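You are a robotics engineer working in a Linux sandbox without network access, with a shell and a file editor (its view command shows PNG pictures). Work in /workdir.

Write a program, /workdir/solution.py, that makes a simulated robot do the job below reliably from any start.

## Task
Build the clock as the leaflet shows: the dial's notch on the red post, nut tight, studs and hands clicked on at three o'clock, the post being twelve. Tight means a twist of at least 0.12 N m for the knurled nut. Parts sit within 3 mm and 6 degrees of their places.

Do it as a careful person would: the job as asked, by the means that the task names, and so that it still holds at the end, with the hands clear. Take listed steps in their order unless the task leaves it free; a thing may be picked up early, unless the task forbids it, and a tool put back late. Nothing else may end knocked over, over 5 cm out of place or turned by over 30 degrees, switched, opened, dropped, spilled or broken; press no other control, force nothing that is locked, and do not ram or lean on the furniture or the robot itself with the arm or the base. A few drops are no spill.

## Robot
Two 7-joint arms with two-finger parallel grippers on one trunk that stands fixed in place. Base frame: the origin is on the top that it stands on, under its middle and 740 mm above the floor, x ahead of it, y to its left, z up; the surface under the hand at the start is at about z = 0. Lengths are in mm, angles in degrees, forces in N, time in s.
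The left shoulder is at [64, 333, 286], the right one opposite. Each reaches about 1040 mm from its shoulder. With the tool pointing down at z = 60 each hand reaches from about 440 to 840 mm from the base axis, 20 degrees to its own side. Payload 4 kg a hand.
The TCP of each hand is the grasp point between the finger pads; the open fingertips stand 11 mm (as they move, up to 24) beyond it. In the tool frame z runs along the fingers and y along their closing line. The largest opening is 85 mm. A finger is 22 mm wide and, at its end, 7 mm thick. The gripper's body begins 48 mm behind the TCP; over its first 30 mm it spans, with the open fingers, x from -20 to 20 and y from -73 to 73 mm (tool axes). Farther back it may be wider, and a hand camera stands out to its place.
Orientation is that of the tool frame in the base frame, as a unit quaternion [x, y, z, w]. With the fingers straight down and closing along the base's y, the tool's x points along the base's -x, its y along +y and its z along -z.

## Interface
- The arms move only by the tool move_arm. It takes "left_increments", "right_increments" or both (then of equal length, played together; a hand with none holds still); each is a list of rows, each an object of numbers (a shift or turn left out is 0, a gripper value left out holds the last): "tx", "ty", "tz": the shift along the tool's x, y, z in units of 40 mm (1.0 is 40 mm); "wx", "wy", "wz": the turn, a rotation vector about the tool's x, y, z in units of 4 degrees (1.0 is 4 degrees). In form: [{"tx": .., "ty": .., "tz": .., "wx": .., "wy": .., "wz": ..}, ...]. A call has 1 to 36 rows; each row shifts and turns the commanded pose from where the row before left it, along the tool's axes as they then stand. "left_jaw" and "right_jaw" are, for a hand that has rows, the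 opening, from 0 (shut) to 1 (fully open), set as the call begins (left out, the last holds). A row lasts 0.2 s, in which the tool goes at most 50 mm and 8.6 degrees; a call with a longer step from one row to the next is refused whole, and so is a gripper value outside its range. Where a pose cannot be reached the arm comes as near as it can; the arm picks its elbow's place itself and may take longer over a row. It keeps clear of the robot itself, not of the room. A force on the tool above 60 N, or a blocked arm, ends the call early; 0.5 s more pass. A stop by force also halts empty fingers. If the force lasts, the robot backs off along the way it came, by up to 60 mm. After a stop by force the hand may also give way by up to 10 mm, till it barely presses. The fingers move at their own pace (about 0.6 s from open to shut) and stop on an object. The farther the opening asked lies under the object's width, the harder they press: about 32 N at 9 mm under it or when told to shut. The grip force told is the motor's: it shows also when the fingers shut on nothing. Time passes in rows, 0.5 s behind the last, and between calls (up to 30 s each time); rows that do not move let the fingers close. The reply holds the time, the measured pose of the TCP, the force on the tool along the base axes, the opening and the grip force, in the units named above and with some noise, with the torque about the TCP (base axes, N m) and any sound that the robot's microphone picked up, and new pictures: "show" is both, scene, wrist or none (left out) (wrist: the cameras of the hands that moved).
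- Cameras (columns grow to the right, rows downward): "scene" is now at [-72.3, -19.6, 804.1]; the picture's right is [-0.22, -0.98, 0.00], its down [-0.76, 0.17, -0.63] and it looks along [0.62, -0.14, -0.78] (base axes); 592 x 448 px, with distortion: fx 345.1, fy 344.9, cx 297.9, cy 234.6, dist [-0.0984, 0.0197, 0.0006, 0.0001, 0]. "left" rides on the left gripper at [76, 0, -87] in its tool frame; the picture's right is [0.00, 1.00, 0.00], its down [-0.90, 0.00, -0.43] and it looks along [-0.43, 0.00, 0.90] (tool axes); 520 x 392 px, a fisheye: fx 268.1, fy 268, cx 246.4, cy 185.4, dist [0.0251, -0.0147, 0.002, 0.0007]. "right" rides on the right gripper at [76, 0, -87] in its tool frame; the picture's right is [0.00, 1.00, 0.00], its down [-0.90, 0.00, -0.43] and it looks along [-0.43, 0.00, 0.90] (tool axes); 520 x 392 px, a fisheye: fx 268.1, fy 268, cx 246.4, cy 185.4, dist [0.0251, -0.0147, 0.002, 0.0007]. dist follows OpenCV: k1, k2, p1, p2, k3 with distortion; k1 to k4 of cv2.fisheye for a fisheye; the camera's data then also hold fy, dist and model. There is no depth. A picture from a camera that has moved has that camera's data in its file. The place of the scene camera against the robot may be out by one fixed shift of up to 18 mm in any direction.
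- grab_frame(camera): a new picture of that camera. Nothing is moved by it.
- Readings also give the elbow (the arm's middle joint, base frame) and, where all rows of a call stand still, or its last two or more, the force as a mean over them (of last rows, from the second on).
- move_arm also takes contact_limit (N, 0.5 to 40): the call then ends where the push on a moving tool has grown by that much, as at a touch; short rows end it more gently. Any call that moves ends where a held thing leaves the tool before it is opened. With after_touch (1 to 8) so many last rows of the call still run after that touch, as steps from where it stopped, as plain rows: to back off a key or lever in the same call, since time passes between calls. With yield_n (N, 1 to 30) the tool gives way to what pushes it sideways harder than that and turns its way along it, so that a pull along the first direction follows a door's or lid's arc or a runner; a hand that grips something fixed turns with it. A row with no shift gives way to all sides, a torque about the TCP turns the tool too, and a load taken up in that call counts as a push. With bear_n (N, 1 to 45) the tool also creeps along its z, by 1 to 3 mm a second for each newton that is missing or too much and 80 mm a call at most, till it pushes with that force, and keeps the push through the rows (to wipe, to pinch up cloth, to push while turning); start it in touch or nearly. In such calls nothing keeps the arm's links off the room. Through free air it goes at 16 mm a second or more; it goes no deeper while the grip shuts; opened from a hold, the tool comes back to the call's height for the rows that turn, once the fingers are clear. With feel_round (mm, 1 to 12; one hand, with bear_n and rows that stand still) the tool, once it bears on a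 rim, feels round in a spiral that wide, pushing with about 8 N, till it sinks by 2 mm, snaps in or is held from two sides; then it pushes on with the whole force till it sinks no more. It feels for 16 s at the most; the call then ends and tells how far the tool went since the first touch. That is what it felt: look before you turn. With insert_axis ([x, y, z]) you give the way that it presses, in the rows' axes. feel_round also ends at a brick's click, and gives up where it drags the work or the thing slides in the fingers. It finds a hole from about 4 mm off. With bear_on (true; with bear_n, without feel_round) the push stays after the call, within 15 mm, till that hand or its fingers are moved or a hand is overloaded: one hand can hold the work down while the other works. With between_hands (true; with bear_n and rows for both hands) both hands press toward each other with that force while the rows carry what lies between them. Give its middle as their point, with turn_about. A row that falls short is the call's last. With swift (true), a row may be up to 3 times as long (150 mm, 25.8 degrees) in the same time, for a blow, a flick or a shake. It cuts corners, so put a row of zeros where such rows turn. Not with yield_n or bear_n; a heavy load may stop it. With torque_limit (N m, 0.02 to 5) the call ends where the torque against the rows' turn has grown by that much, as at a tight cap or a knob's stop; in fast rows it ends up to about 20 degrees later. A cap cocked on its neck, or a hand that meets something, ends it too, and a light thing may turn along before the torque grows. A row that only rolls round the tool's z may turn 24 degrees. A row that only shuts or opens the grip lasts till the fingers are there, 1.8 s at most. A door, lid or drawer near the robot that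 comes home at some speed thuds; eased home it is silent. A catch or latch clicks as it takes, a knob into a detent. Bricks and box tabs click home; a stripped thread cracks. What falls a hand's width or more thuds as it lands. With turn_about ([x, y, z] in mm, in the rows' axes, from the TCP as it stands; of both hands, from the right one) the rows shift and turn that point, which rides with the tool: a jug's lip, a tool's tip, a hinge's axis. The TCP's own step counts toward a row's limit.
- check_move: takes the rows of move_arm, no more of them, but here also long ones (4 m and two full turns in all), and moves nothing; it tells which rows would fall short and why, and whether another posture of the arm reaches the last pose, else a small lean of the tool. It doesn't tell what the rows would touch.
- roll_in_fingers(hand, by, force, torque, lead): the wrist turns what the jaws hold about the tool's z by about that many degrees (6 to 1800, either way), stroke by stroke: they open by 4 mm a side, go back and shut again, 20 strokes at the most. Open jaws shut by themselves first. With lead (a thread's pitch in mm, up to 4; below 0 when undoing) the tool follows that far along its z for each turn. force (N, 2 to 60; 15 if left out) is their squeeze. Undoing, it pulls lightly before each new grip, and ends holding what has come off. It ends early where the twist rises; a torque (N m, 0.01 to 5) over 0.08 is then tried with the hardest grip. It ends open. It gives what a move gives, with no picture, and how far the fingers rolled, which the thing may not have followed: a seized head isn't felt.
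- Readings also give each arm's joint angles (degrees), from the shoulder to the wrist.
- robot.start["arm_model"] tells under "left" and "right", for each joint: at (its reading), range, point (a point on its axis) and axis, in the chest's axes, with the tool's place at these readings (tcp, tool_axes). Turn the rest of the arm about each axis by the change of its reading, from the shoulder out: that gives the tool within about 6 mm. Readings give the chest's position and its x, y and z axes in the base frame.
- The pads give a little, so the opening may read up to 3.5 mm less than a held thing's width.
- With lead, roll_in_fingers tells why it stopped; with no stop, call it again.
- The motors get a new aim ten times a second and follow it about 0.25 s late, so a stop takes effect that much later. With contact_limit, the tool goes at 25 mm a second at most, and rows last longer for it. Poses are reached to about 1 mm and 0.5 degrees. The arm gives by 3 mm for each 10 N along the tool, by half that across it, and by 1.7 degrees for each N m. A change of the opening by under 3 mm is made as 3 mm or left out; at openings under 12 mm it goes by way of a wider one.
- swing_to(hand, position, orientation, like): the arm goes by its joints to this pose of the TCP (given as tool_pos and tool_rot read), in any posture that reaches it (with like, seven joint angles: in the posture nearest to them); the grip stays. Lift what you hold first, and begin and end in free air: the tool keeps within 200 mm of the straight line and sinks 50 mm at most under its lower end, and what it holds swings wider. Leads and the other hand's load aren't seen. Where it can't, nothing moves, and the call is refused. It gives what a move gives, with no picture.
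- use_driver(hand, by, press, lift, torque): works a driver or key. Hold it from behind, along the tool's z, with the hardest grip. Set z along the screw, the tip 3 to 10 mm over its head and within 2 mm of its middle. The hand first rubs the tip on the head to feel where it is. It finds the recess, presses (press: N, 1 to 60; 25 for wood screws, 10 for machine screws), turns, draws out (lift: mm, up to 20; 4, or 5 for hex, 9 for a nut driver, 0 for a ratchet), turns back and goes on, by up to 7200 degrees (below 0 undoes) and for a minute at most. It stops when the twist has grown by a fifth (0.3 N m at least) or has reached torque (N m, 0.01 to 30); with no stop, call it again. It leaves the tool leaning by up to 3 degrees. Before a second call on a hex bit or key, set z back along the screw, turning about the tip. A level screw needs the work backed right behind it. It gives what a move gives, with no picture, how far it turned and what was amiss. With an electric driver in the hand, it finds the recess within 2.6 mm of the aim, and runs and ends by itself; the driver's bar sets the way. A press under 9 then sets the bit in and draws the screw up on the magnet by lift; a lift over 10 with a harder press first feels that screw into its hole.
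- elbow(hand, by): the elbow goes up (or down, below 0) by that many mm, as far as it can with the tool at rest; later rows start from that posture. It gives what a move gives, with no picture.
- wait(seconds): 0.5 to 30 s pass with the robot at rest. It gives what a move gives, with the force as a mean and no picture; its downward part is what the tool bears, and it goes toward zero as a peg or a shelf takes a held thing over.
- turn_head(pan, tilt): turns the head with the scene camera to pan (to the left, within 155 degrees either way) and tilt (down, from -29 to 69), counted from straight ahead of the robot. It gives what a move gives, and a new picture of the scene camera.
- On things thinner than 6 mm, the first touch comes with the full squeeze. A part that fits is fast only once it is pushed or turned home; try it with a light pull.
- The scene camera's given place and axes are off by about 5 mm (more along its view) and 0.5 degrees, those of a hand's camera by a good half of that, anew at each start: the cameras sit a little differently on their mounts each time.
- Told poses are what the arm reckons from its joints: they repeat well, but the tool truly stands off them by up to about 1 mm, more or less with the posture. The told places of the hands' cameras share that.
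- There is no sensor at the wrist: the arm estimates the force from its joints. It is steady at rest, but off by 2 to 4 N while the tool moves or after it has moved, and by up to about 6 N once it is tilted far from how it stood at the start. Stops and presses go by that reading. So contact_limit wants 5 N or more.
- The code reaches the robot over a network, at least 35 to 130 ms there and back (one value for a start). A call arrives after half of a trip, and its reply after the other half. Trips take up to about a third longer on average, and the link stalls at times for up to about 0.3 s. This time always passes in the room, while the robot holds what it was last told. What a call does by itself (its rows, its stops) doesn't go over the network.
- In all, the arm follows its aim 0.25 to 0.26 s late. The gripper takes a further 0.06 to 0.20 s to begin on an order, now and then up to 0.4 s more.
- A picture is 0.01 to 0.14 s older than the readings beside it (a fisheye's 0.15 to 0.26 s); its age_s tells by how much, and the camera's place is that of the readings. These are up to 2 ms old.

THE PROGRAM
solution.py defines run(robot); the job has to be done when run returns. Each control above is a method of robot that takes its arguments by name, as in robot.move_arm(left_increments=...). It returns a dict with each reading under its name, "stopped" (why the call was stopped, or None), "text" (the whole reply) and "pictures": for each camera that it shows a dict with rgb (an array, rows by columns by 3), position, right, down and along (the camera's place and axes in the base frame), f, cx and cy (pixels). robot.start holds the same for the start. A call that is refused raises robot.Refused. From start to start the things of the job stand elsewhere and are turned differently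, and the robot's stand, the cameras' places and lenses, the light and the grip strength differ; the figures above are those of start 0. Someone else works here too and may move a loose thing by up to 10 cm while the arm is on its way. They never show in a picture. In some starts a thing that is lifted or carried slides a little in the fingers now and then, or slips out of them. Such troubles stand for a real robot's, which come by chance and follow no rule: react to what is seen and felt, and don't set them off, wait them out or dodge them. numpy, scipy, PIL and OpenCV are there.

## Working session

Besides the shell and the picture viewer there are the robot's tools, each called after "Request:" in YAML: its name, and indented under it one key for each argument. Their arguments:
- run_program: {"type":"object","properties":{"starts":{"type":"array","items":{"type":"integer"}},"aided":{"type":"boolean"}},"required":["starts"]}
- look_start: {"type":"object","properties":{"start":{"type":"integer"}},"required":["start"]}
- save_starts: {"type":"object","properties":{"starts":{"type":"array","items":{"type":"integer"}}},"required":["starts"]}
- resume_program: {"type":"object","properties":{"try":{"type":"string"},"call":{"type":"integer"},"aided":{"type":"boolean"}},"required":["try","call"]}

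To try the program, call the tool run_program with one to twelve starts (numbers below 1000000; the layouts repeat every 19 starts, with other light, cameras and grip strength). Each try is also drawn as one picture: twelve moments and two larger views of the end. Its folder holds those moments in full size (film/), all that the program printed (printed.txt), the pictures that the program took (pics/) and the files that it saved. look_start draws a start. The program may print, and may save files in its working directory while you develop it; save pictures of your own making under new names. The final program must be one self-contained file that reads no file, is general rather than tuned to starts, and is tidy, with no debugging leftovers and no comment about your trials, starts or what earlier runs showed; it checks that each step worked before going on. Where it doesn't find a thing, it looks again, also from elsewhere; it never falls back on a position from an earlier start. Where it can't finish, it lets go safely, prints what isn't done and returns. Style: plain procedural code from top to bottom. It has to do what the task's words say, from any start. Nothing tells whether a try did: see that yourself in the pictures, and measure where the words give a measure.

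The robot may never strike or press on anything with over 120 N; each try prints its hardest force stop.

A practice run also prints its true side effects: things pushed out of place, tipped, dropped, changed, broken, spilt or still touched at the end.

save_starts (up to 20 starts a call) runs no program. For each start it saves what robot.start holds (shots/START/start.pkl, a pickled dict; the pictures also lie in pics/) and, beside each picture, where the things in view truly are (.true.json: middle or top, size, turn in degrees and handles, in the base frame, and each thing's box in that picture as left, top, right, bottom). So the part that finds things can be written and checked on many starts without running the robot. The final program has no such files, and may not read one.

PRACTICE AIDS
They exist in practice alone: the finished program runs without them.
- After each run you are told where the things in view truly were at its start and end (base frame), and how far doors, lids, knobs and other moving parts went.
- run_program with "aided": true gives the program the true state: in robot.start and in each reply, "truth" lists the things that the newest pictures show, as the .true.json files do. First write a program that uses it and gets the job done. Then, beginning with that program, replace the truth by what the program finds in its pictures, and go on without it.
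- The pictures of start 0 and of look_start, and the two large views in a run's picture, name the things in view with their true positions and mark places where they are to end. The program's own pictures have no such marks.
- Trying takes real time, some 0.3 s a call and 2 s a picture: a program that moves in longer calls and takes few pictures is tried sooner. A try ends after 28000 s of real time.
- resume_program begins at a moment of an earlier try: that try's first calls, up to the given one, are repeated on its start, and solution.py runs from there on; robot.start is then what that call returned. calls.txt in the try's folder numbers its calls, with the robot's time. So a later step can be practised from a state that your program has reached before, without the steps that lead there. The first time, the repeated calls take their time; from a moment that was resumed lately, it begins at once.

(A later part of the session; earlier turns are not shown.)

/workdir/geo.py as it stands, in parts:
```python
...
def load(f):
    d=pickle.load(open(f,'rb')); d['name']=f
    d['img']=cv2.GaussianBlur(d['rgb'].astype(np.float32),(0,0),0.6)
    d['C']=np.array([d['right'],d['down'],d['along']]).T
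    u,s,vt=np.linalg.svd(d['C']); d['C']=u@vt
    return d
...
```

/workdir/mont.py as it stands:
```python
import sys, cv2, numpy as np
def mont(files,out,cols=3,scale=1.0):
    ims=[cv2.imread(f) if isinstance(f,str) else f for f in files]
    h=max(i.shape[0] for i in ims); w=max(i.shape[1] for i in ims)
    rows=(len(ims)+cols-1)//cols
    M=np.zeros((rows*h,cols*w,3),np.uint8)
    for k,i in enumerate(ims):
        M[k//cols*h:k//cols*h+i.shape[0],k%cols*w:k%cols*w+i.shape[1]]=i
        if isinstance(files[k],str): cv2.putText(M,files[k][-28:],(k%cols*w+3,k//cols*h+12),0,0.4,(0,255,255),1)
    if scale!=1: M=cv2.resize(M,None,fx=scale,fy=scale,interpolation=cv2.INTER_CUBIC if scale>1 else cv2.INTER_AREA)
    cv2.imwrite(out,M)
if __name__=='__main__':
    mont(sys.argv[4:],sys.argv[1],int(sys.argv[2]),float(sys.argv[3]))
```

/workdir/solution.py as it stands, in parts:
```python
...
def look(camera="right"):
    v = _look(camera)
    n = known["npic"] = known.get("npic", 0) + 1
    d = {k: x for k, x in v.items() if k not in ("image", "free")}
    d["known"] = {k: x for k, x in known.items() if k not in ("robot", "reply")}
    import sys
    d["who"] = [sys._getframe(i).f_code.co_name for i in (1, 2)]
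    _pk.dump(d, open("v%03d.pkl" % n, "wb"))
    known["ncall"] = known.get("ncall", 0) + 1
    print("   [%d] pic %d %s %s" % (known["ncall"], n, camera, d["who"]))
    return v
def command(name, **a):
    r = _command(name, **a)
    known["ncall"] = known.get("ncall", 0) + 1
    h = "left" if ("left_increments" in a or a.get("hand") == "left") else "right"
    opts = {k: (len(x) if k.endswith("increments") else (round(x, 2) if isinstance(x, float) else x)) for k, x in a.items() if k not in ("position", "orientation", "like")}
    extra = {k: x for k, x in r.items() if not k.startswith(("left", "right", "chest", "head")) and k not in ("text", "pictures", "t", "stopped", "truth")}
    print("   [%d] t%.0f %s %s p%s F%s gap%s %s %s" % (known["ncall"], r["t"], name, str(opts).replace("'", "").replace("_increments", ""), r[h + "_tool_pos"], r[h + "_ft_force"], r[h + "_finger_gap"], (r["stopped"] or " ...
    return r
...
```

Request:
run_program:
  starts: [1,12]
  aided: true

```text
start 1: the program ran to its end; ended at 92 s after 47 calls; force stops 0; side effects: none; picture: runs/006_start1/film.png
truly, at the start (base frame, mm): clock jig middle [617.0, -343.0, 38.0], turned 137.0 degrees; clock movement middle [368.0, -83.0, 30.0], turned -152.0 degrees; rubber washer middle [521.0, -108.0, 17.0], turned 135.0 degrees; poured dial middle [773.0, -521.0, 39.0], turned 100.0 degrees; brass washer middle [486.0, -72.0, 17.0], turned 135.0 degrees; knurled nut middle [551.0, -241.0, 10.0], turned -134.0 degrees; hour stud middle [552.0, -92.0, 13.0], turned -133.0 degrees; hour stud middle [498.0, -137.0, 13.0], turned -16.0 degrees; hour stud middle [404.0, -145.0, 13.0], turned 29.0 degrees; hour stud middle [392.0, -8.0, 7.0], turned -125.0 degrees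; hour hand middle [442.0, -245.0, 21.0], turned 135.0 degrees; minute hand middle [396.0, -277.0, 21.0], turned 45.0 degrees; leaflet middle [446.0, -555.0, 133.0], turned 135.0 degrees; clock work board middle [629.0, -346.0, 18.0], turned 135.0 degrees
truly, at the end (base frame, mm): clock jig middle [617.0, -343.0, 38.0], turned 137.0 degrees; clock movement middle [368.0, -83.0, 30.0], turned -152.0 degrees; rubber washer middle [521.0, -108.0, 17.0], turned 135.0 degrees; poured dial middle [773.0, -521.0, 39.0], turned 100.0 degrees; brass washer middle [486.0, -72.0, 17.0], turned 135.0 degrees; knurled nut middle [551.0, -241.0, 10.0], turned -134.0 degrees; hour stud middle [498.0, -137.0, 13.0], turned -16.0 degrees; hour stud middle [404.0, -145.0, 13.0], turned 29.0 degrees; hour stud middle [392.0, -8.0, 7.0], turned -125.0 degrees; hour hand middle [442.0, -245.0, 21.0], turned 135.0 degrees; minute hand middle [396.0, -277.0, 21.0], turned 45.0 degrees; clock work board middle [629.0, -346.0, 18.0], turned 135.0 degrees; leaflet middle [446.0, -555.0, 133.0], turned 135.0 degrees
 pic 7 right ['run', '<module>']
   [16] t31 move_arm {right: 26} p[432.4, -171.2, 176.8] F[-0.3, -0.2, 0.7] gap85.2  
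True
   [17] pic 8 right ['run', '<module>']
   [18] t33 move_arm {right: 9, right_jaw: 1.0} p[367.9, -82.8, 95.3] F[-0.5, 0.3, 1.2] gap85.2  
clock movement True
   [19] pic 9 right ['run', '<module>']
   [20] t36 move_arm {right: 10, right_jaw: 0.35} p[520.5, -107.9, 75.4] F[-0.7, -0.2, 2.1] gap29.6  
rubber washer True
   [21] pic 10 right ['run', '<module>']
   [22] t40 move_arm {right: 17} p[704.7, -539.7, 130.2] F[-0.2, -1.9, 0.2] gap29.6  
True
   [23] pic 11 right ['run', '<module>']
   [24] t44 move_arm {right: 16, right_jaw: 0.35} p[485.2, -72.5, 74.8] F[-0.4, 0.8, 1.1] gap29.6  
brass washer True
   [25] pic 12 right ['run', '<module>']
   [26] t47 move_arm {right: 10, right_jaw: 0.35} p[550.8, -241.3, 74.9] F[-0.8, -0.8, 1.6] gap29.6  
knurled nut True
   [27] pic 13 right ['run', '<module>']
   [28] t50 move_arm {right: 10, right_jaw: 0.35} p[551.8, -92.4, 74.6] F[0.3, 0.2, 0.9] gap29.6  
hour stud True
   [29] pic 14 right ['run', '<module>']
   [30] t55 move_arm {right: 22, right_jaw: 0.35} p[552.1, -92.5, 74.9] F[-0.1, 0.0, 0.4] gap29.6  
hour stud True
   [31] pic 15 right ['run', '<module>']
   [32] t60 move_arm {right: 22, right_jaw: 0.35} p[497.8, -137.3, 75.3] F[-1.4, -1.1, 1.8] gap29.6  
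hour stud True
   [33] pic 16 right ['run', '<module>']
   [34] t65 move_arm {right: 22, right_jaw: 0.35} p[497.5, -137.6, 75.3] F[0.1, 0.1, 1.2] gap29.6  
hour stud True
   [35] pic 17 right ['run', '<module>']
   [36] t70 move_arm {right: 22, right_jaw: 0.35} p[403.3, -145.6, 75.0] F[0.4, -1.1, 1.3] gap29.6  
hour stud True
   [37] pic 18 right ['run', '<module>']
   [38] t76 move_arm {right: 22, right_jaw: 0.35} p[403.5, -145.8, 75.2] F[-0.4, 0.1, 0.6] gap29.6  
hour stud True
   [39] pic 19 right ['run', '<module>']
   [40] t81 move_arm {right: 22, right_jaw: 0.35} p[391.5, -8.6, 75.2] F[-1.1, 0.9, 0.8] gap29.6  
hour stud True
   [41] pic 20 right ['run', '<module>']
   [42] t86 move_arm {right: 22, right_jaw: 0.35} p[391.4, -9.0, 74.7] F[-0.5, -0.4, 1.5] gap29.6  
hour stud True
   [43] pic 21 right ['run', '<module>']
   [44] t90 move_arm {right: 16, right_jaw: 0.35} p[441.7, -245.4, 75.4] F[-0.6, 0.4, 1.3] gap29.6  
hour hand True
   [45] pic 22 right ['run', '<module>']
   [46] t92 move_arm {right: 7, right_jaw: 0.35} p[395.7, -277.3, 74.8] F[-0.3, 1.2, 1.5] gap29.6  
minute hand True
   [47] pic 23 right ['run', '<module>']

start 12: the program ran to its end; ended at 91 s after 47 calls; force stops 0; side effects: none; picture: runs/006_start12/film.png
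truly, at the start (base frame, mm): clock jig middle [613.0, -420.0, 38.0], turned 130.0 degrees; clock movement middle [661.0, -199.0, 30.0], turned -163.0 degrees; rubber washer middle [557.0, -143.0, 17.0], turned 135.0 degrees; poured dial middle [808.0, -557.0, 39.0], turned 100.0 degrees; brass washer middle [521.0, -108.0, 17.0], turned 135.0 degrees; knurled nut middle [555.0, -310.0, 10.0], turned 174.0 degrees; hour stud middle [595.0, -146.0, 13.0], turned -44.0 degrees; hour stud middle [440.0, -184.0, 13.0], turned -147.0 degrees; hour stud middle [518.0, -125.0, 12.0], turned 158.0 degrees; hour stud middle [397.0, -132.0, 13.0], turned 93.0 degrees; hour hand middle [477.0, -280.0, 21.0], turned 135.0 degrees; minute hand middle [432.0, -312.0, 21.0], turned 45.0 degrees; leaflet middle [461.0, -617.0, 133.0], turned 141.0 degrees
truly, at the end (base frame, mm): clock jig middle [613.0, -420.0, 38.0], turned 130.0 degrees; clock movement middle [661.0, -199.0, 30.0], turned -163.0 degrees; rubber washer middle [557.0, -143.0, 17.0], turned 135.0 degrees; poured dial middle [808.0, -557.0, 39.0], turned 100.0 degrees; brass washer middle [521.0, -108.0, 17.0], turned 135.0 degrees; knurled nut middle [555.0, -310.0, 10.0], turned 174.0 degrees; hour stud middle [595.0, -146.0, 13.0], turned -44.0 degrees; hour stud middle [440.0, -184.0, 13.0], turned -147.0 degrees; hour stud middle [518.0, -125.0, 12.0], turned 158.0 degrees; hour stud middle [397.0, -132.0, 13.0], turned 93.0 degrees; hour hand middle [477.0, -280.0, 21.0], turned 135.0 degrees; minute hand middle [432.0, -312.0, 21.0], turned 45.0 degrees; clock work board middle [665.0, -382.0, 18.0], turned 135.0 degrees; leaflet middle [461.0, -617.0, 133.0], turned 141.0 degrees
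un', '<module>']
   [16] t32 move_arm {right: 26} p[475.8, -206.6, 176.9] F[-0.2, -1.9, 1.5] gap85.1  
True
   [17] pic 8 right ['run', '<module>']
   [18] t34 move_arm {right: 9, right_jaw: 1.0} p[660.8, -198.5, 96.3] F[0.5, 0.8, -1.8] gap85.1  
clock movement True
   [19] pic 9 right ['run', '<module>']
   [20] t36 move_arm {right: 7, right_jaw: 0.35} p[556.8, -142.7, 76.3] F[-0.6, -0.5, -0.6] gap30.4  
rubber washer True
   [21] pic 10 right ['run', '<module>']
   [22] t40 move_arm {right: 17} p[741.1, -572.9, 131.3] F[-0.7, -2.4, -1.2] gap30.4  
True
   [23] pic 11 right ['run', '<module>']
   [24] t44 move_arm {right: 16, right_jaw: 0.35} p[520.1, -107.3, 76.2] F[0.1, -1.1, 0.5] gap30.4  
brass washer True
   [25] pic 12 right ['run', '<module>']
   [26] t47 move_arm {right: 10, right_jaw: 0.35} p[554.3, -309.9, 75.6] F[-0.2, -1.2, 1.3] gap30.4  
knurled nut True
   [27] pic 13 right ['run', '<module>']
   [28] t50 move_arm {right: 10, right_jaw: 0.35} p[594.1, -145.6, 76.0] F[0.2, -0.2, -0.6] gap30.4  
hour stud True
   [29] pic 14 right ['run', '<module>']
   [30] t55 move_arm {right: 22, right_jaw: 0.35} p[594.5, -145.5, 76.0] F[1.0, -0.7, -0.3] gap30.4  
hour stud True
   [31] pic 15 right ['run', '<module>']
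   [32] t60 move_arm {right: 22, right_jaw: 0.35} p[439.7, -184.2, 75.4] F[1.3, -0.4, -0.3] gap30.4  
hour stud True
   [33] pic 16 right ['run', '<module>']
   [34] t65 move_arm {right: 22, right_jaw: 0.35} p[439.8, -184.1, 75.7] F[0.7, 0.9, -1.8] gap30.4  
hour stud True
   [35] pic 17 right ['run', '<module>']
   [36] t70 move_arm {right: 22, right_jaw: 0.35} p[517.5, -125.4, 76.4] F[0.4, -0.9, -1.3] gap30.4  
hour stud True
   [37] pic 18 right ['run', '<module>']
   [38] t75 move_arm {right: 22, right_jaw: 0.35} p[517.7, -124.9, 75.8] F[0.5, 0.0, 1.0] gap30.4  
hour stud True
   [39] pic 19 right ['run', '<module>']
   [40] t80 move_arm {right: 22, right_jaw: 0.35} p[396.1, -132.8, 76.0] F[-0.8, -2.0, -1.4] gap30.4  
hour stud True
   [41] pic 20 right ['run', '<module>']
   [42] t85 move_arm {right: 22, right_jaw: 0.35} p[396.2, -132.6, 76.2] F[1.1, -1.1, -1.5] gap30.4  
hour stud True
   [43] pic 21 right ['run', '<module>']
   [44] t89 move_arm {right: 16, right_jaw: 0.35} p[477.2, -280.2, 75.7] F[0.0, -1.4, -2.3] gap30.4  
hour hand True
   [45] pic 22 right ['run', '<module>']
   [46] t91 move_arm {right: 7, right_jaw: 0.35} p[432.3, -312.7, 75.2] F[-0.1, 0.7, 0.8] gap30.4  
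minute hand True
   [47] pic 23 right ['run', '<module>']
```

View /workdir/start0/pics/000_scene.png

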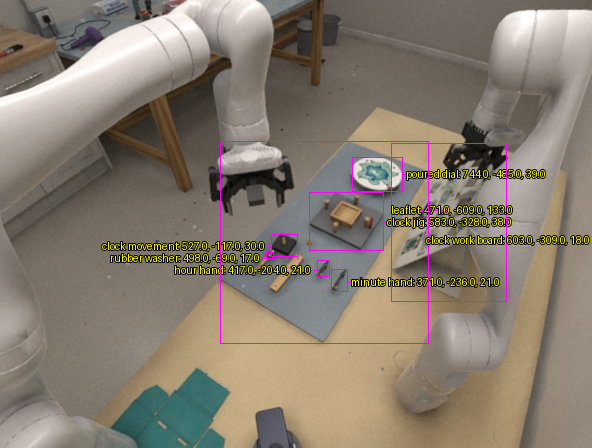

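```bash
cd /workdir && ls runs/006_start1 runs/006_start1/pics | head -80 && cat > mv.py <<'E'
import sys,pickle,glob,cv2,numpy as np
from mont import mont
def rgb(f): return pickle.load(open(f,'rb'))['rgb'][:,:,::-1].copy()
def show(run,ids,out,cols=3,scale=1,crop=None):
    L=[]
    for i in ids:
        im=rgb(f'runs/{run}/v{i:03d}.pkl')
        if crop: im=im[crop[1]:crop[3],crop[0]:crop[2]]
        im=cv2.resize(im,None,fx=scale,fy=scale,interpolation=cv2.INTER_CUBIC)
        cv2.putText(im,str(i),(3,14),0,0.5,(0,255,255),1); L.append(im)
    mont(L,out,cols)
if __name__=='__main__':
    a=sys.argv
    show(a[1],eval(a[2]),'v/m.png',int(a[3]) if len(a)>3 else 3,float(a[4]) if len(a)>4 else 1,eval(a[5]) if len(a)>5 else None)
E
python mv.py 006_start1 "range(1,10)"
```

```text
runs/006_start1:
calls.txt
film
film.png
pics
printed.txt
solution.py
truth.pkl
v001.pkl
v002.pkl
v003.pkl
v004.pkl
v005.pkl
v006.pkl
v007.pkl
v008.pkl
v009.pkl
v010.pkl
v011.pkl
v012.pkl
v013.pkl
v014.pkl
v015.pkl
v016.pkl
v017.pkl
v018.pkl
v019.pkl
v020.pkl
v021.pkl
v022.pkl
v023.pkl

runs/006_start1/pics:
000_left.json
000_left.png
000_right.json
000_right.png
000_scene.json
000_scene.png
003_scene.json
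003_scene.png
005_right.json
005_right.png
008_right.json
008_right.png
010_right.json
010_right.png
013_right.json
013_right.png
015_right.json
015_right.png
018_right.json
018_right.png
021_right.json
021_right.png
023_right.json
023_right.png
026_right.json
026_right.png
028_right.json
028_right.png
031_right.json
031_right.png
033_right.json
033_right.png
036_right.json
036_right.png
039_right.json
039_right.png
042_right.json
042_right.png
045_right.json
045_right.png
048_right.json
048_right.png
051_right.json
051_right.png
054_right.json
054_right.png
057_right.json
```

View /workdir/v/m.png

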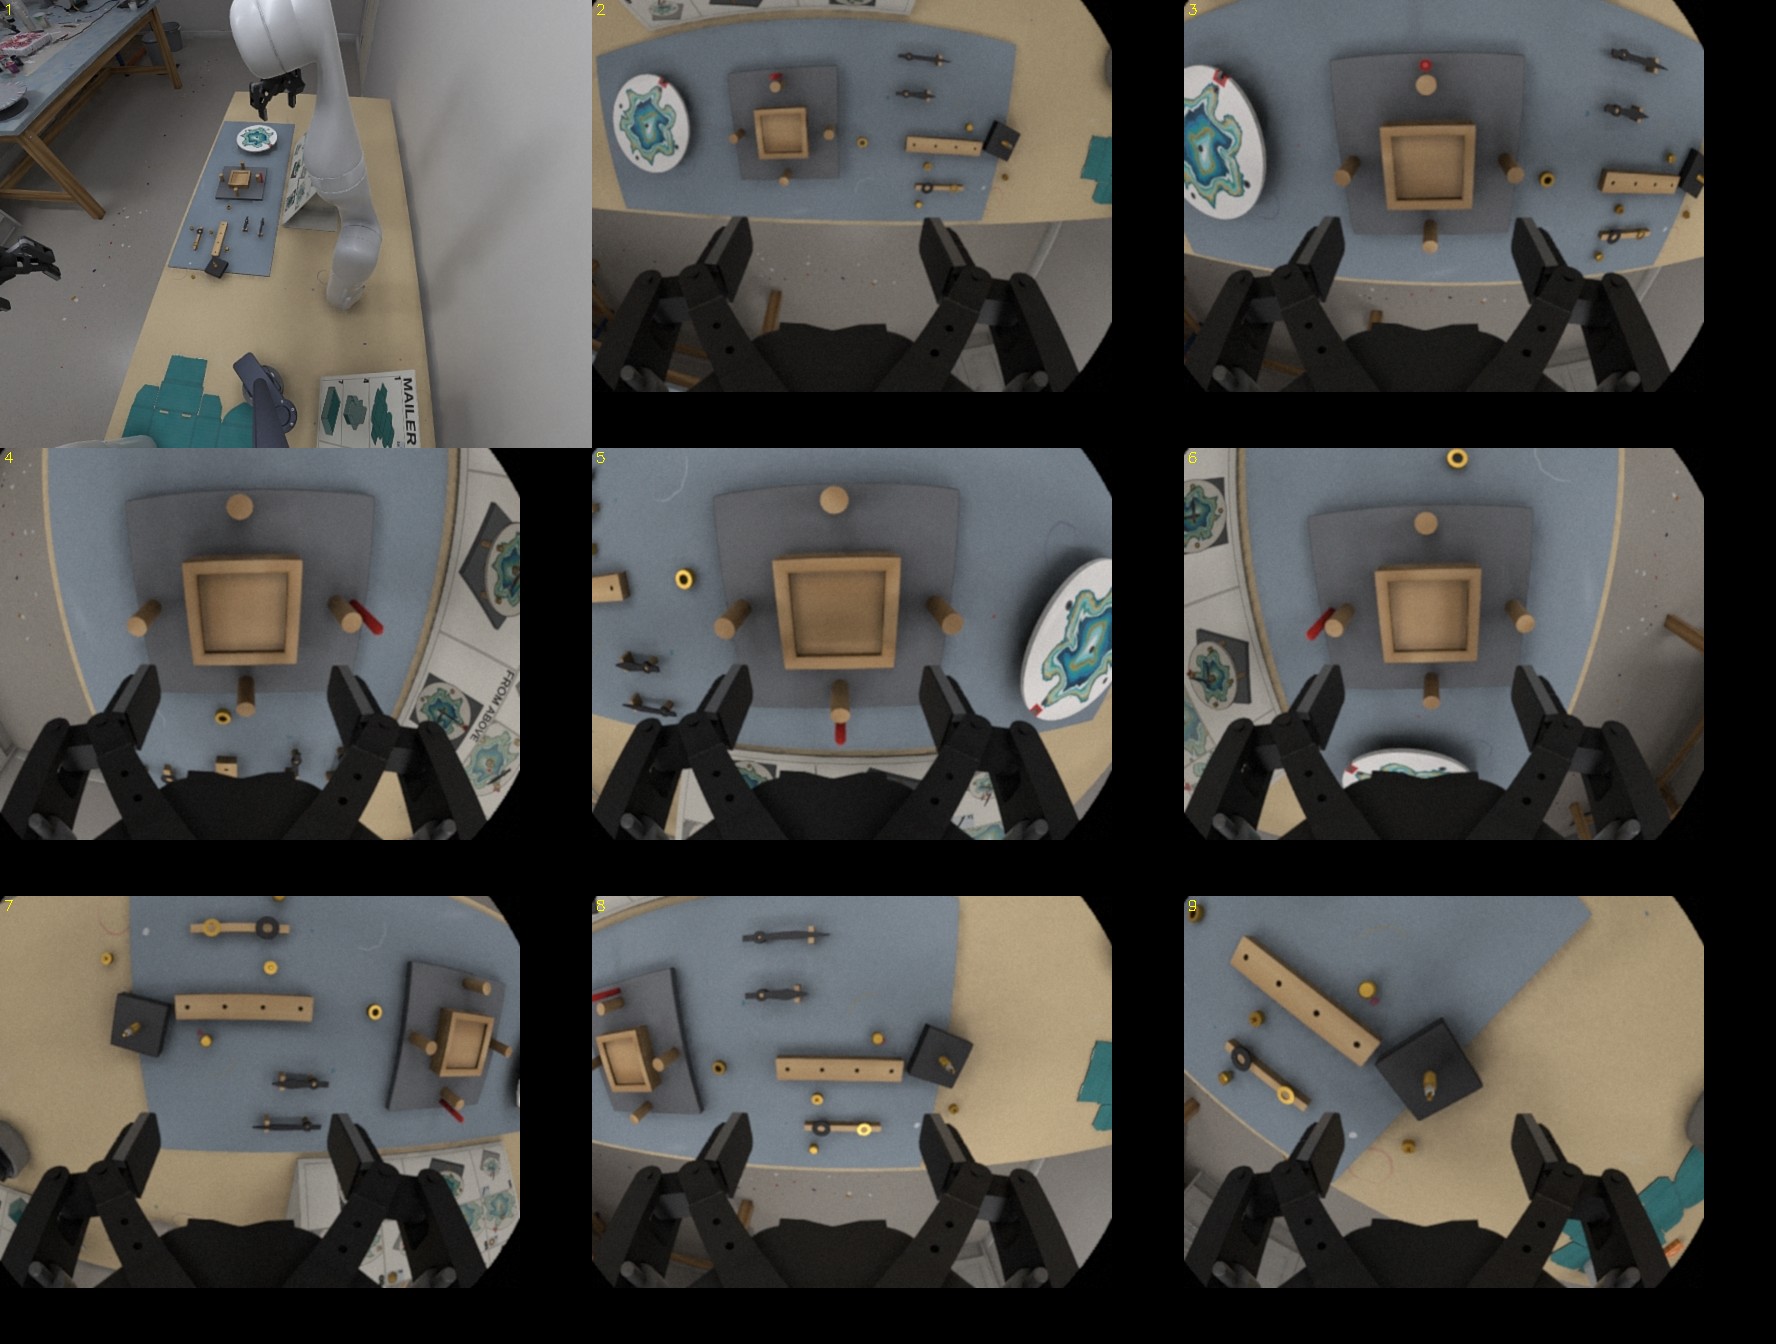

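```bash
cd /workdir && python mv.py 006_start1 "range(10,24)" 4 2.2 "(150,70,350,240)" && cp v/m.png v/m1.png && python mv.py 006_start12 "range(10,24)" 4 2.2 "(150,70,350,240)"; sed -i 's/    print("   \[%d\] pic/    if 0: print("   [%d] pic/; s/    print("   \[%d\] t%/    if 0: print("   [%d] t%/' solution.py
```

```text
(no output)
```

View /workdir/v/m1.png

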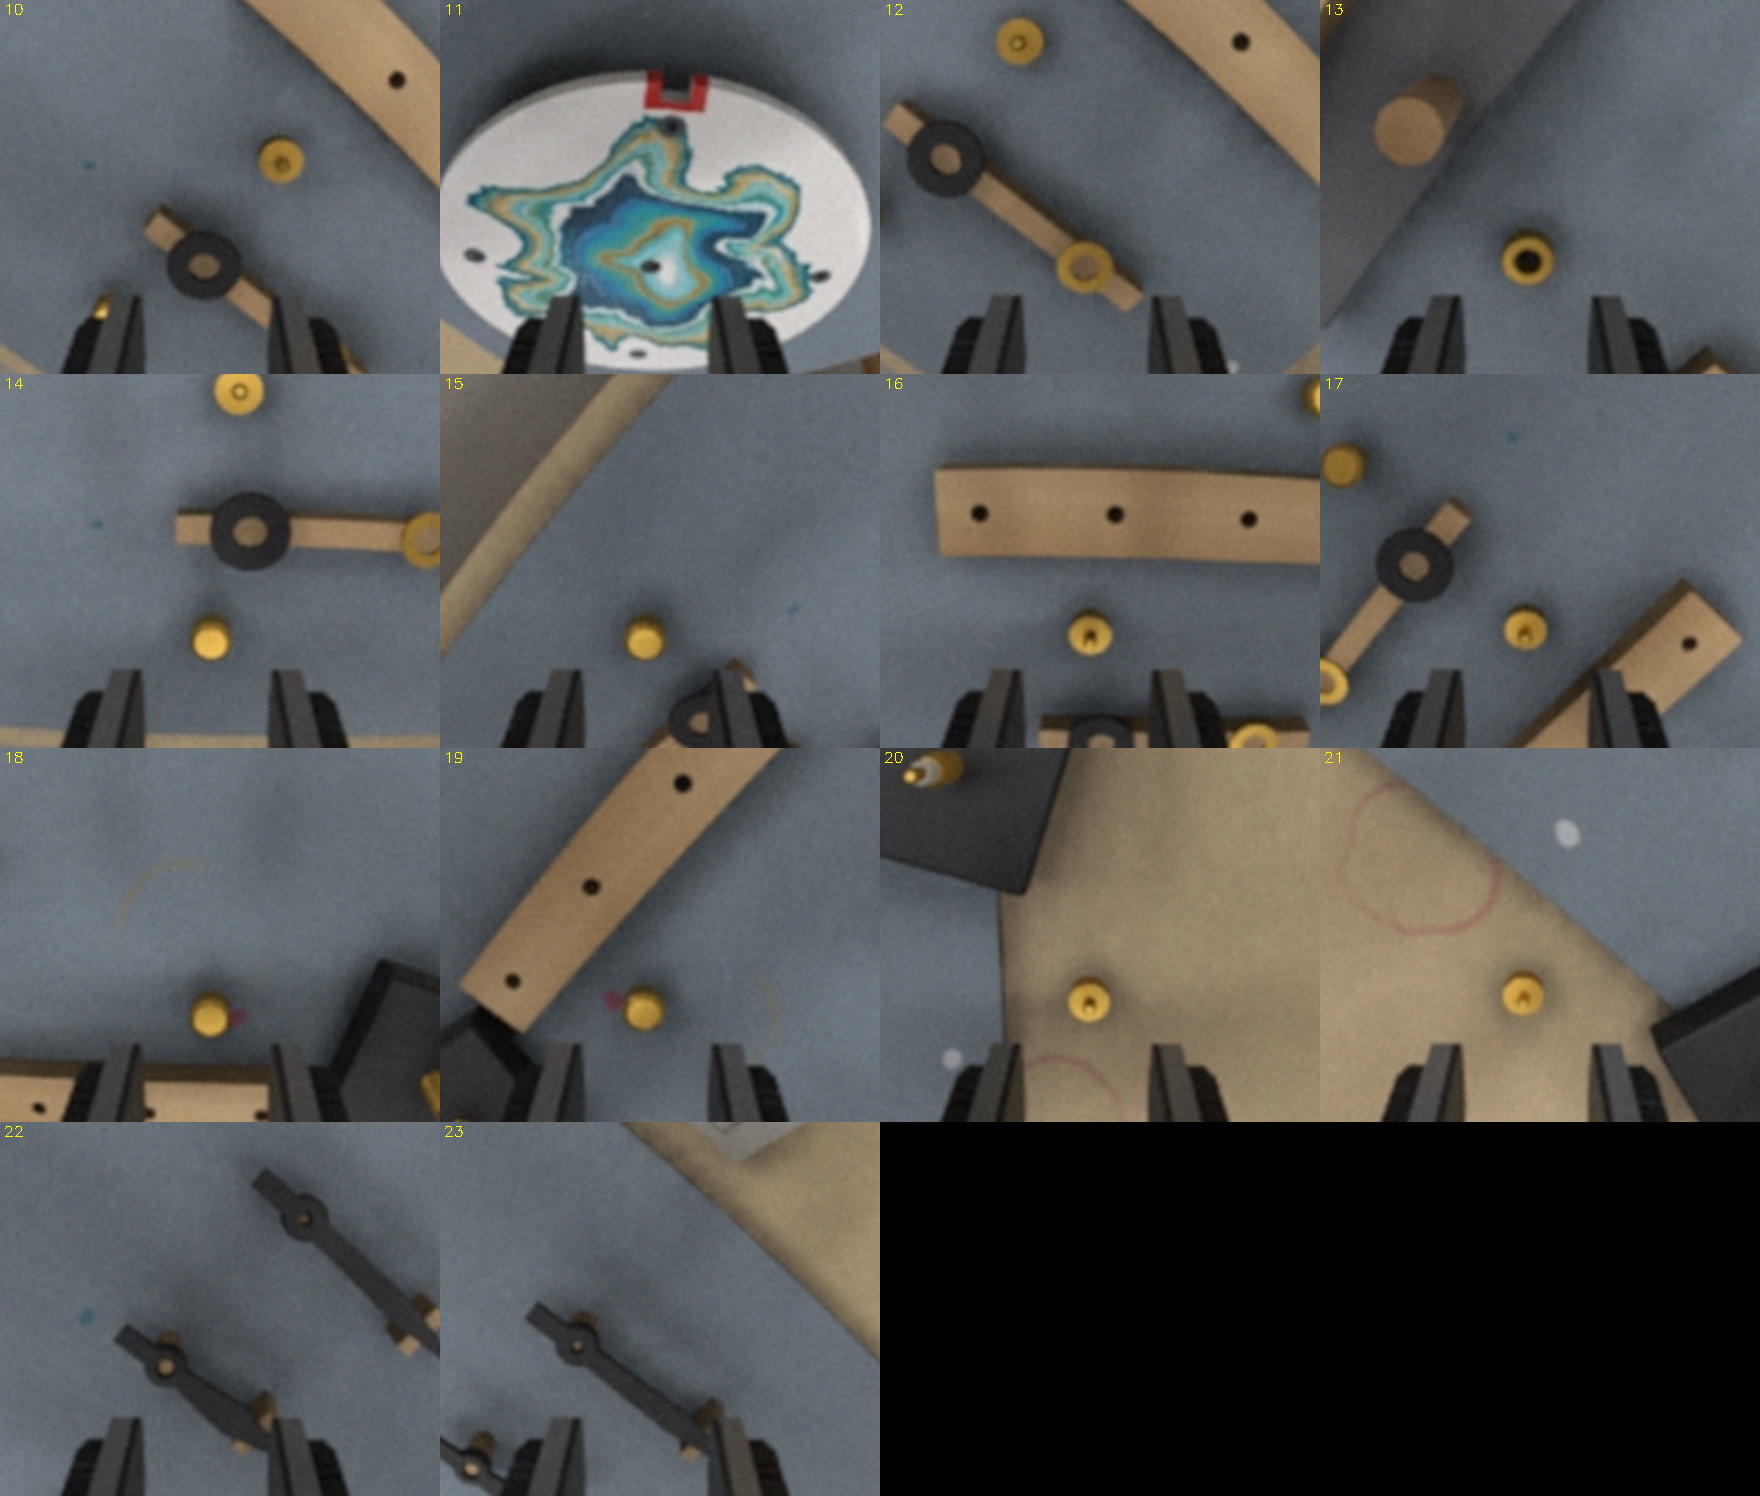

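View /workdir/v/m.png

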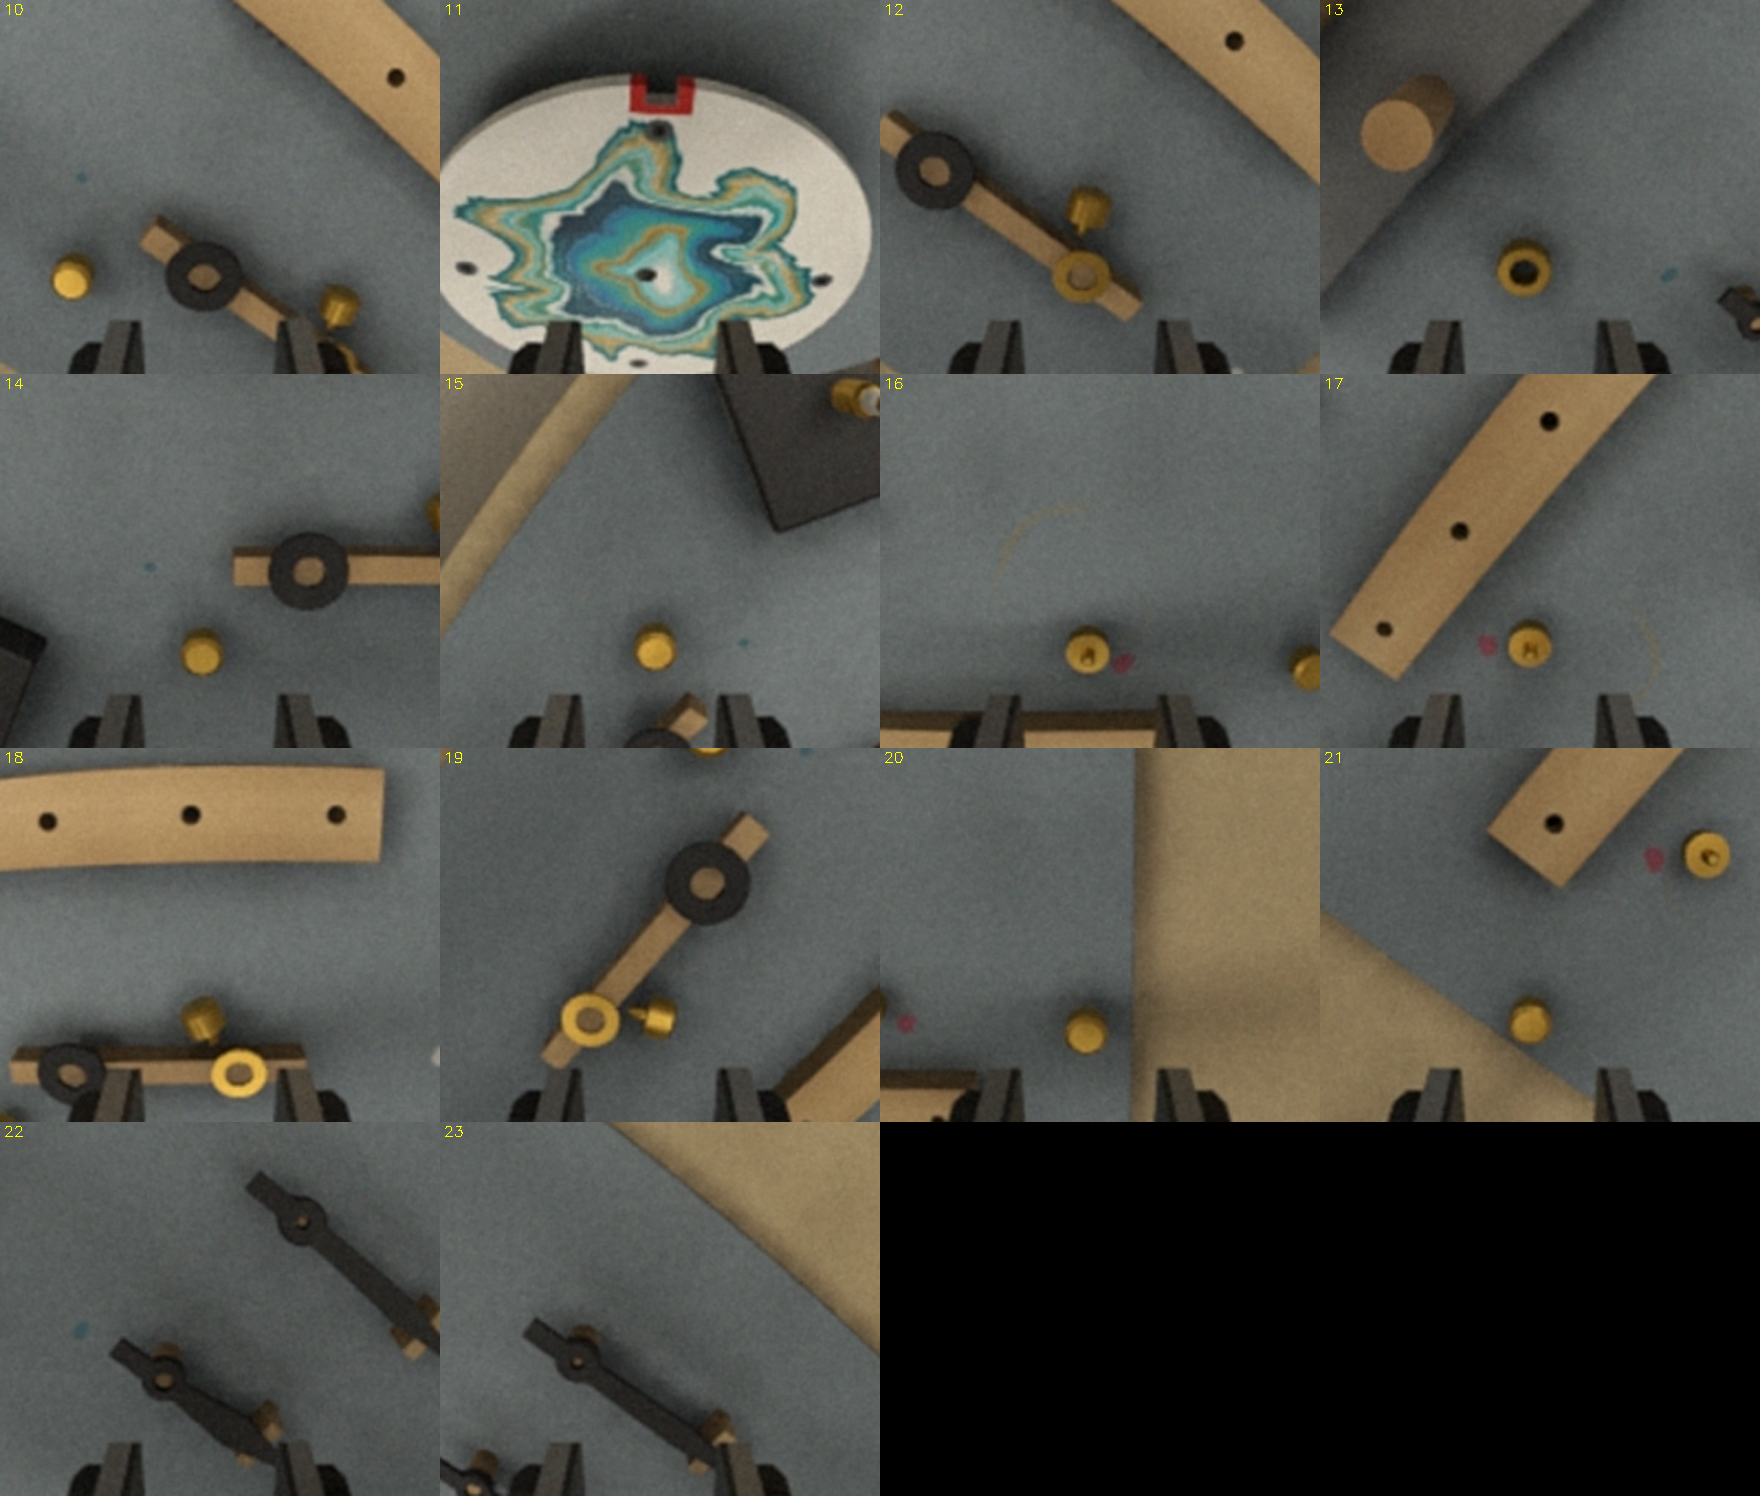

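Request:
run_program:
  starts: [4,7,13,14,15,18]
  aided: true

```text
start 4: the program ran to its end; ended at 92 s after 47 calls; force stops 0; side effects: none; picture: runs/007_start4/film.png
truly, at the start (base frame, mm): clock jig middle [645.0, -472.0, 38.0], turned 135.0 degrees; clock movement middle [680.0, -309.0, 30.0], turned 43.0 degrees; rubber washer middle [557.0, -214.0, 17.0], turned 135.0 degrees; poured dial middle [808.0, -627.0, 39.0], turned 100.0 degrees; brass washer middle [522.0, -178.0, 17.0], turned 135.0 degrees; knurled nut middle [602.0, -361.0, 10.0], turned -148.0 degrees; hour stud middle [578.0, -266.0, 13.0], turned 80.0 degrees; hour stud middle [539.0, -174.0, 13.0], turned 161.0 degrees; hour stud middle [509.0, -224.0, 13.0], turned -88.0 degrees; hour stud middle [475.0, -177.0, 13.0], turned -171.0 degrees; hour hand middle [477.0, -351.0, 21.0], turned 135.0 degrees; minute hand middle [432.0, -383.0, 21.0], turned 45.0 degrees; leaflet middle [425.0, -639.0, 133.0], turned 140.0 degrees; clock work board middle [665.0, -452.0, 18.0], turned 135.0 degrees
truly, at the end (base frame, mm): clock jig middle [645.0, -472.0, 38.0], turned 135.0 degrees; clock movement middle [680.0, -309.0, 30.0], turned 43.0 degrees; rubber washer middle [557.0, -214.0, 17.0], turned 135.0 degrees; poured dial middle [808.0, -627.0, 39.0], turned 100.0 degrees; brass washer middle [522.0, -178.0, 17.0], turned 135.0 degrees; knurled nut middle [602.0, -361.0, 10.0], turned -148.0 degrees; hour stud middle [578.0, -266.0, 13.0], turned 80.0 degrees; hour stud middle [539.0, -174.0, 13.0], turned 161.0 degrees; hour stud middle [509.0, -224.0, 13.0], turned -88.0 degrees; hour stud middle [475.0, -177.0, 13.0], turned -171.0 degrees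; hour hand middle [477.0, -351.0, 21.0], turned 135.0 degrees; minute hand middle [432.0, -383.0, 21.0], turned 45.0 degrees; leaflet middle [425.0, -639.0, 133.0], turned 140.0 degrees; clock work board middle [665.0, -452.0, 18.0], turned 135.0 degrees
board [ 650. -444.    6.  134.] 0.3115641176700592
True
True
True
True
True
True
clock movement True
rubber washer True
True
brass washer True
knurled nut True
hour stud True
hour stud True
hour stud True
hour stud True
hour stud True
hour stud True
hour stud True
hour stud True
hour hand True
minute hand True

start 7: the program ran to its end; ended at 93 s after 47 calls; force stops 0; side effects: none; picture: runs/007_start7/film.png
truly, at the start (base frame, mm): clock jig middle [707.0, -456.0, 38.0], turned 134.0 degrees; clock movement middle [423.0, -214.0, 30.0], turned 50.0 degrees; rubber washer middle [623.0, -195.0, 17.0], turned 134.0 degrees; poured dial middle [868.0, -613.0, 39.0], turned 99.0 degrees; brass washer middle [589.0, -160.0, 17.0], turned 134.0 degrees; knurled nut middle [713.0, -301.0, 10.0], turned -158.0 degrees; hour stud middle [593.0, -272.0, 19.0], turned -46.0 degrees; hour stud middle [614.0, -151.0, 13.0], turned 163.0 degrees; hour stud middle [535.0, -247.0, 13.0], turned -64.0 degrees; hour stud middle [539.0, -105.0, 13.0], turned -38.0 degrees; hour hand middle [542.0, -331.0, 21.0], turned 134.0 degrees; minute hand middle [496.0, -363.0, 21.0], turned 44.0 degrees; leaflet middle [483.0, -652.0, 133.0], turned 140.0 degrees; clock work board middle [728.0, -436.0, 18.0], turned 134.0 degrees
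truly, at the end (base frame, mm): clock jig middle [707.0, -456.0, 38.0], turned 134.0 degrees; clock movement middle [423.0, -214.0, 30.0], turned 50.0 degrees; rubber washer middle [623.0, -195.0, 17.0], turned 134.0 degrees; poured dial middle [868.0, -613.0, 39.0], turned 99.0 degrees; knurled nut middle [713.0, -301.0, 10.0], turned -158.0 degrees; hour stud middle [593.0, -272.0, 19.0], turned -46.0 degrees; hour stud middle [535.0, -247.0, 13.0], turned -64.0 degrees; hour hand middle [542.0, -331.0, 21.0], turned 134.0 degrees; minute hand middle [496.0, -363.0, 21.0], turned 44.0 degrees; clock work board middle [728.0, -436.0, 18.0], turned 134.0 degrees; leaflet middle [483.0, -652.0, 133.0], turned 140.0 degrees
board [ 722. -432.    6.  134.] 0.31474196910858154
True
True
True
True
True
True
clock movement True
rubber washer True
True
brass washer True
knurled nut True
hour stud True
hour stud True
hour stud True
hour stud True
hour stud True
hour stud True
hour stud True
hour stud True
hour hand True
minute hand True

start 13: the program ran to its end; ended at 89 s after 47 calls; force stops 0; side effects: none; picture: runs/007_start13/film.png
truly, at the start (base frame, mm): clock jig middle [609.0, -366.0, 38.0], turned 135.0 degrees; clock movement middle [543.0, -199.0, 30.0], turned 139.0 degrees; rubber washer middle [522.0, -108.0, 17.0], turned 135.0 degrees; poured dial middle [773.0, -521.0, 39.0], turned 100.0 degrees; brass washer middle [486.0, -72.0, 17.0], turned 135.0 degrees; knurled nut middle [492.0, -269.0, 10.0], turned -97.0 degrees; hour stud middle [445.0, -201.0, 13.0], turned -114.0 degrees; hour stud middle [467.0, -159.0, 19.0], turned -45.0 degrees; hour stud middle [429.0, -173.0, 13.0], turned 94.0 degrees; hour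 stud middle [338.0, -82.0, 7.0], turned 145.0 degrees; hour hand middle [442.0, -244.0, 21.0], turned 135.0 degrees; minute hand middle [396.0, -277.0, 21.0], turned 45.0 degrees; leaflet middle [378.0, -527.0, 133.0], turned 128.0 degrees; clock work board middle [629.0, -346.0, 18.0], turned 135.0 degrees
truly, at the end (base frame, mm): clock jig middle [609.0, -366.0, 38.0], turned 135.0 degrees; clock movement middle [543.0, -199.0, 30.0], turned 139.0 degrees; rubber washer middle [522.0, -108.0, 17.0], turned 135.0 degrees; poured dial middle [773.0, -521.0, 39.0], turned 100.0 degrees; brass washer middle [486.0, -72.0, 17.0], turned 135.0 degrees; knurled nut middle [492.0, -269.0, 10.0], turned -97.0 degrees; hour stud middle [445.0, -201.0, 13.0], turned -114.0 degrees; hour stud middle [467.0, -159.0, 19.0], turned -45.0 degrees; hour stud middle [429.0, -173.0, 13.0], turned 94.0 degrees; hour stud middle [338.0, -82.0, 7.0], turned 145.0 degrees; hour hand middle [442.0, -244.0, 21.0], turned 135.0 degrees; minute hand middle [396.0, -277.0, 21.0], turned 45.0 degrees; leaflet middle [378.0, -527.0, 133.0], turned 128.0 degrees; clock work board middle [629.0, -346.0, 18.0], turned 135.0 degrees
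board [ 632. -354.    6.  136.] 0.343699187040329
True
True
True
True
True
True
clock movement True
rubber washer True
True
brass washer True
knurled nut True
hour stud True
hour stud True
hour stud True
hour stud True
hour stud True
hour stud True
hour stud True
hour stud True
hour hand True
minute hand True

start 14: the program ran to its end; ended at 89 s after 47 calls; force stops 0; side effects: none; picture: runs/007_start14/film.png
truly, at the start (base frame, mm): clock jig middle [726.0, -394.0, 38.0], turned -46.0 degrees; clock movement middle [377.0, -269.0, 30.0], turned 80.0 degrees; rubber washer middle [592.0, -178.0, 17.0], turned 135.0 degrees; poured dial middle [843.0, -592.0, 39.0], turned 100.0 degrees; brass washer middle [557.0, -143.0, 17.0], turned 135.0 degrees; knurled nut middle [575.0, -319.0, 10.0], turned -28.0 degrees; hour stud middle [607.0, -242.0, 13.0], turned -14.0 degrees; hour stud middle [481.0, -213.0, 13.0], turned 24.0 degrees; hour stud middle [521.0, -167.0, 13.0], turned -43.0 degrees; hour stud middle [436.0, -174.0, 13.0], turned -73.0 degrees; hour hand middle [513.0, -315.0, 21.0], turned 135.0 degrees; minute hand middle [467.0, -347.0, 21.0], turned 45.0 degrees; leaflet middle [441.0, -559.0, 133.0], turned 133.0 degrees; clock work board middle [700.0, -417.0, 18.0], turned 135.0 degrees
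truly, at the end (base frame, mm): clock jig middle [726.0, -394.0, 38.0], turned -46.0 degrees; clock movement middle [377.0, -269.0, 30.0], turned 80.0 degrees; rubber washer middle [592.0, -178.0, 17.0], turned 135.0 degrees; poured dial middle [843.0, -592.0, 39.0], turned 100.0 degrees; brass washer middle [557.0, -143.0, 17.0], turned 135.0 degrees; knurled nut middle [575.0, -319.0, 10.0], turned -28.0 degrees; hour stud middle [607.0, -242.0, 13.0], turned -14.0 degrees; hour stud middle [481.0, -213.0, 13.0], turned 24.0 degrees; hour stud middle [521.0, -167.0, 13.0], turned -43.0 degrees; hour stud middle [436.0, -174.0, 13.0], turned -73.0 degrees; hour hand middle [513.0, -315.0, 21.0], turned 135.0 degrees; minute hand middle [467.0, -347.0, 21.0], turned 45.0 degrees; leaflet middle [441.0, -559.0, 133.0], turned 133.0 degrees; clock work board middle [700.0, -417.0, 18.0], turned 135.0 degrees
board [ 692. -438.    6.  136.] 0.30522096157073975
True
True
True
True
True
True
clock movement True
rubber washer True
True
brass washer True
knurled nut True
hour stud True
hour stud True
hour stud True
hour stud True
hour stud True
hour stud True
hour stud True
hour stud True
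hour hand True
minute hand True

start 15: the program ran to its end; ended at 93 s after 47 calls; force stops 0; side effects: none; picture: runs/007_start15/film.png
truly, at the start (base frame, mm): clock jig middle [550.0, -377.0, 38.0], turned 44.0 degrees; clock movement middle [600.0, -150.0, 30.0], turned 115.0 degrees; rubber washer middle [521.0, -108.0, 17.0], turned 135.0 degrees; poured dial middle [773.0, -521.0, 39.0], turned 100.0 degrees; brass washer middle [486.0, -72.0, 17.0], turned 135.0 degrees; knurled nut middle [491.0, -259.0, 10.0], turned 66.0 degrees; hour stud middle [520.0, -166.0, 13.0], turned -153.0 degrees; hour stud middle [474.0, -122.0, 13.0], turned 58.0 degrees; hour stud middle [439.0, -168.0, 13.0], turned 31.0 degrees; hour stud middle [460.0, -59.0, 13.0], turned 149.0 degrees; hour hand middle [442.0, -245.0, 21.0], turned 135.0 degrees; minute hand middle [396.0, -277.0, 21.0], turned 45.0 degrees; leaflet middle [382.0, -506.0, 133.0], turned 132.0 degrees
truly, at the end (base frame, mm): clock jig middle [550.0, -377.0, 38.0], turned 44.0 degrees; clock movement middle [600.0, -150.0, 30.0], turned 115.0 degrees; rubber washer middle [521.0, -108.0, 17.0], turned 135.0 degrees; poured dial middle [773.0, -521.0, 39.0], turned 100.0 degrees; brass washer middle [486.0, -72.0, 17.0], turned 135.0 degrees; knurled nut middle [491.0, -259.0, 10.0], turned 66.0 degrees; hour stud middle [520.0, -166.0, 13.0], turned -153.0 degrees; hour stud middle [474.0, -122.0, 13.0], turned 58.0 degrees; hour stud middle [439.0, -168.0, 13.0], turned 31.0 degrees; hour stud middle [460.0, -59.0, 13.0], turned 149.0 degrees; hour hand middle [442.0, -245.0, 21.0], turned 135.0 degrees; minute hand middle [396.0, -277.0, 21.0], turned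 45.0 degrees; leaflet middle [382.0, -506.0, 133.0], turned 132.0 degrees; clock work board middle [629.0, -346.0, 18.0], turned 135.0 degrees
board [ 626. -342.    6.  134.] 0.28580349683761597
True
True
True
True
True
True
clock movement True
rubber washer True
True
brass washer True
knurled nut True
hour stud True
hour stud True
hour stud True
hour stud True
hour stud True
hour stud True
hour stud True
hour stud True
hour hand True
minute hand True

start 18: the program ran to its end; ended at 90 s after 47 calls; force stops 0; side effects: none; picture: runs/007_start18/film.png
truly, at the start (base frame, mm): clock jig middle [723.0, -323.0, 38.0], turned -51.0 degrees; clock movement middle [395.0, -189.0, 30.0], turned 134.0 degrees; rubber washer middle [557.0, -143.0, 17.0], turned 135.0 degrees; poured dial middle [808.0, -556.0, 39.0], turned 100.0 degrees; brass washer middle [522.0, -108.0, 17.0], turned 135.0 degrees; knurled nut middle [561.0, -230.0, 10.0], turned -77.0 degrees; hour stud middle [520.0, -165.0, 13.0], turned 176.0 degrees; hour stud middle [537.0, -107.0, 13.0], turned -51.0 degrees; hour stud middle [504.0, -142.0, 13.0], turned 63.0 degrees; hour stud middle [400.0, -92.0, 7.0], turned 133.0 degrees; hour hand middle [477.0, -280.0, 21.0], turned 135.0 degrees; minute hand middle [432.0, -312.0, 21.0], turned 45.0 degrees; leaflet middle [493.0, -642.0, 133.0], turned 127.0 degrees; clock work board middle [665.0, -382.0, 18.0], turned 135.0 degrees
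truly, at the end (base frame, mm): clock jig middle [723.0, -323.0, 38.0], turned -51.0 degrees; clock movement middle [395.0, -189.0, 30.0], turned 134.0 degrees; rubber washer middle [557.0, -143.0, 17.0], turned 135.0 degrees; poured dial middle [808.0, -556.0, 39.0], turned 100.0 degrees; brass washer middle [522.0, -108.0, 17.0], turned 135.0 degrees; knurled nut middle [561.0, -230.0, 10.0], turned -77.0 degrees; hour stud middle [520.0, -165.0, 13.0], turned 176.0 degrees; hour stud middle [537.0, -107.0, 13.0], turned -51.0 degrees; hour stud middle [504.0, -142.0, 13.0], turned 63.0 degrees; hour stud middle [400.0, -92.0, 7.0], turned 133.0 degrees; hour hand middle [477.0, -280.0, 21.0], turned 135.0 degrees; minute hand middle [432.0, -312.0, 21.0], turned 45.0 degrees; clock work board middle [665.0, -382.0, 18.0], turned 135.0 degrees; leaflet middle [493.0, -642.0, 133.0], turned 127.0 degrees
board [ 668. -378.    6.  136.] 0.29520517587661743
True
True
True
True
True
True
clock movement True
rubber washer True
True
brass washer True
knurled nut True
hour stud True
hour stud True
hour stud True
hour stud True
hour stud True
hour stud True
hour stud True
hour stud True
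hour hand True
minute hand True
```

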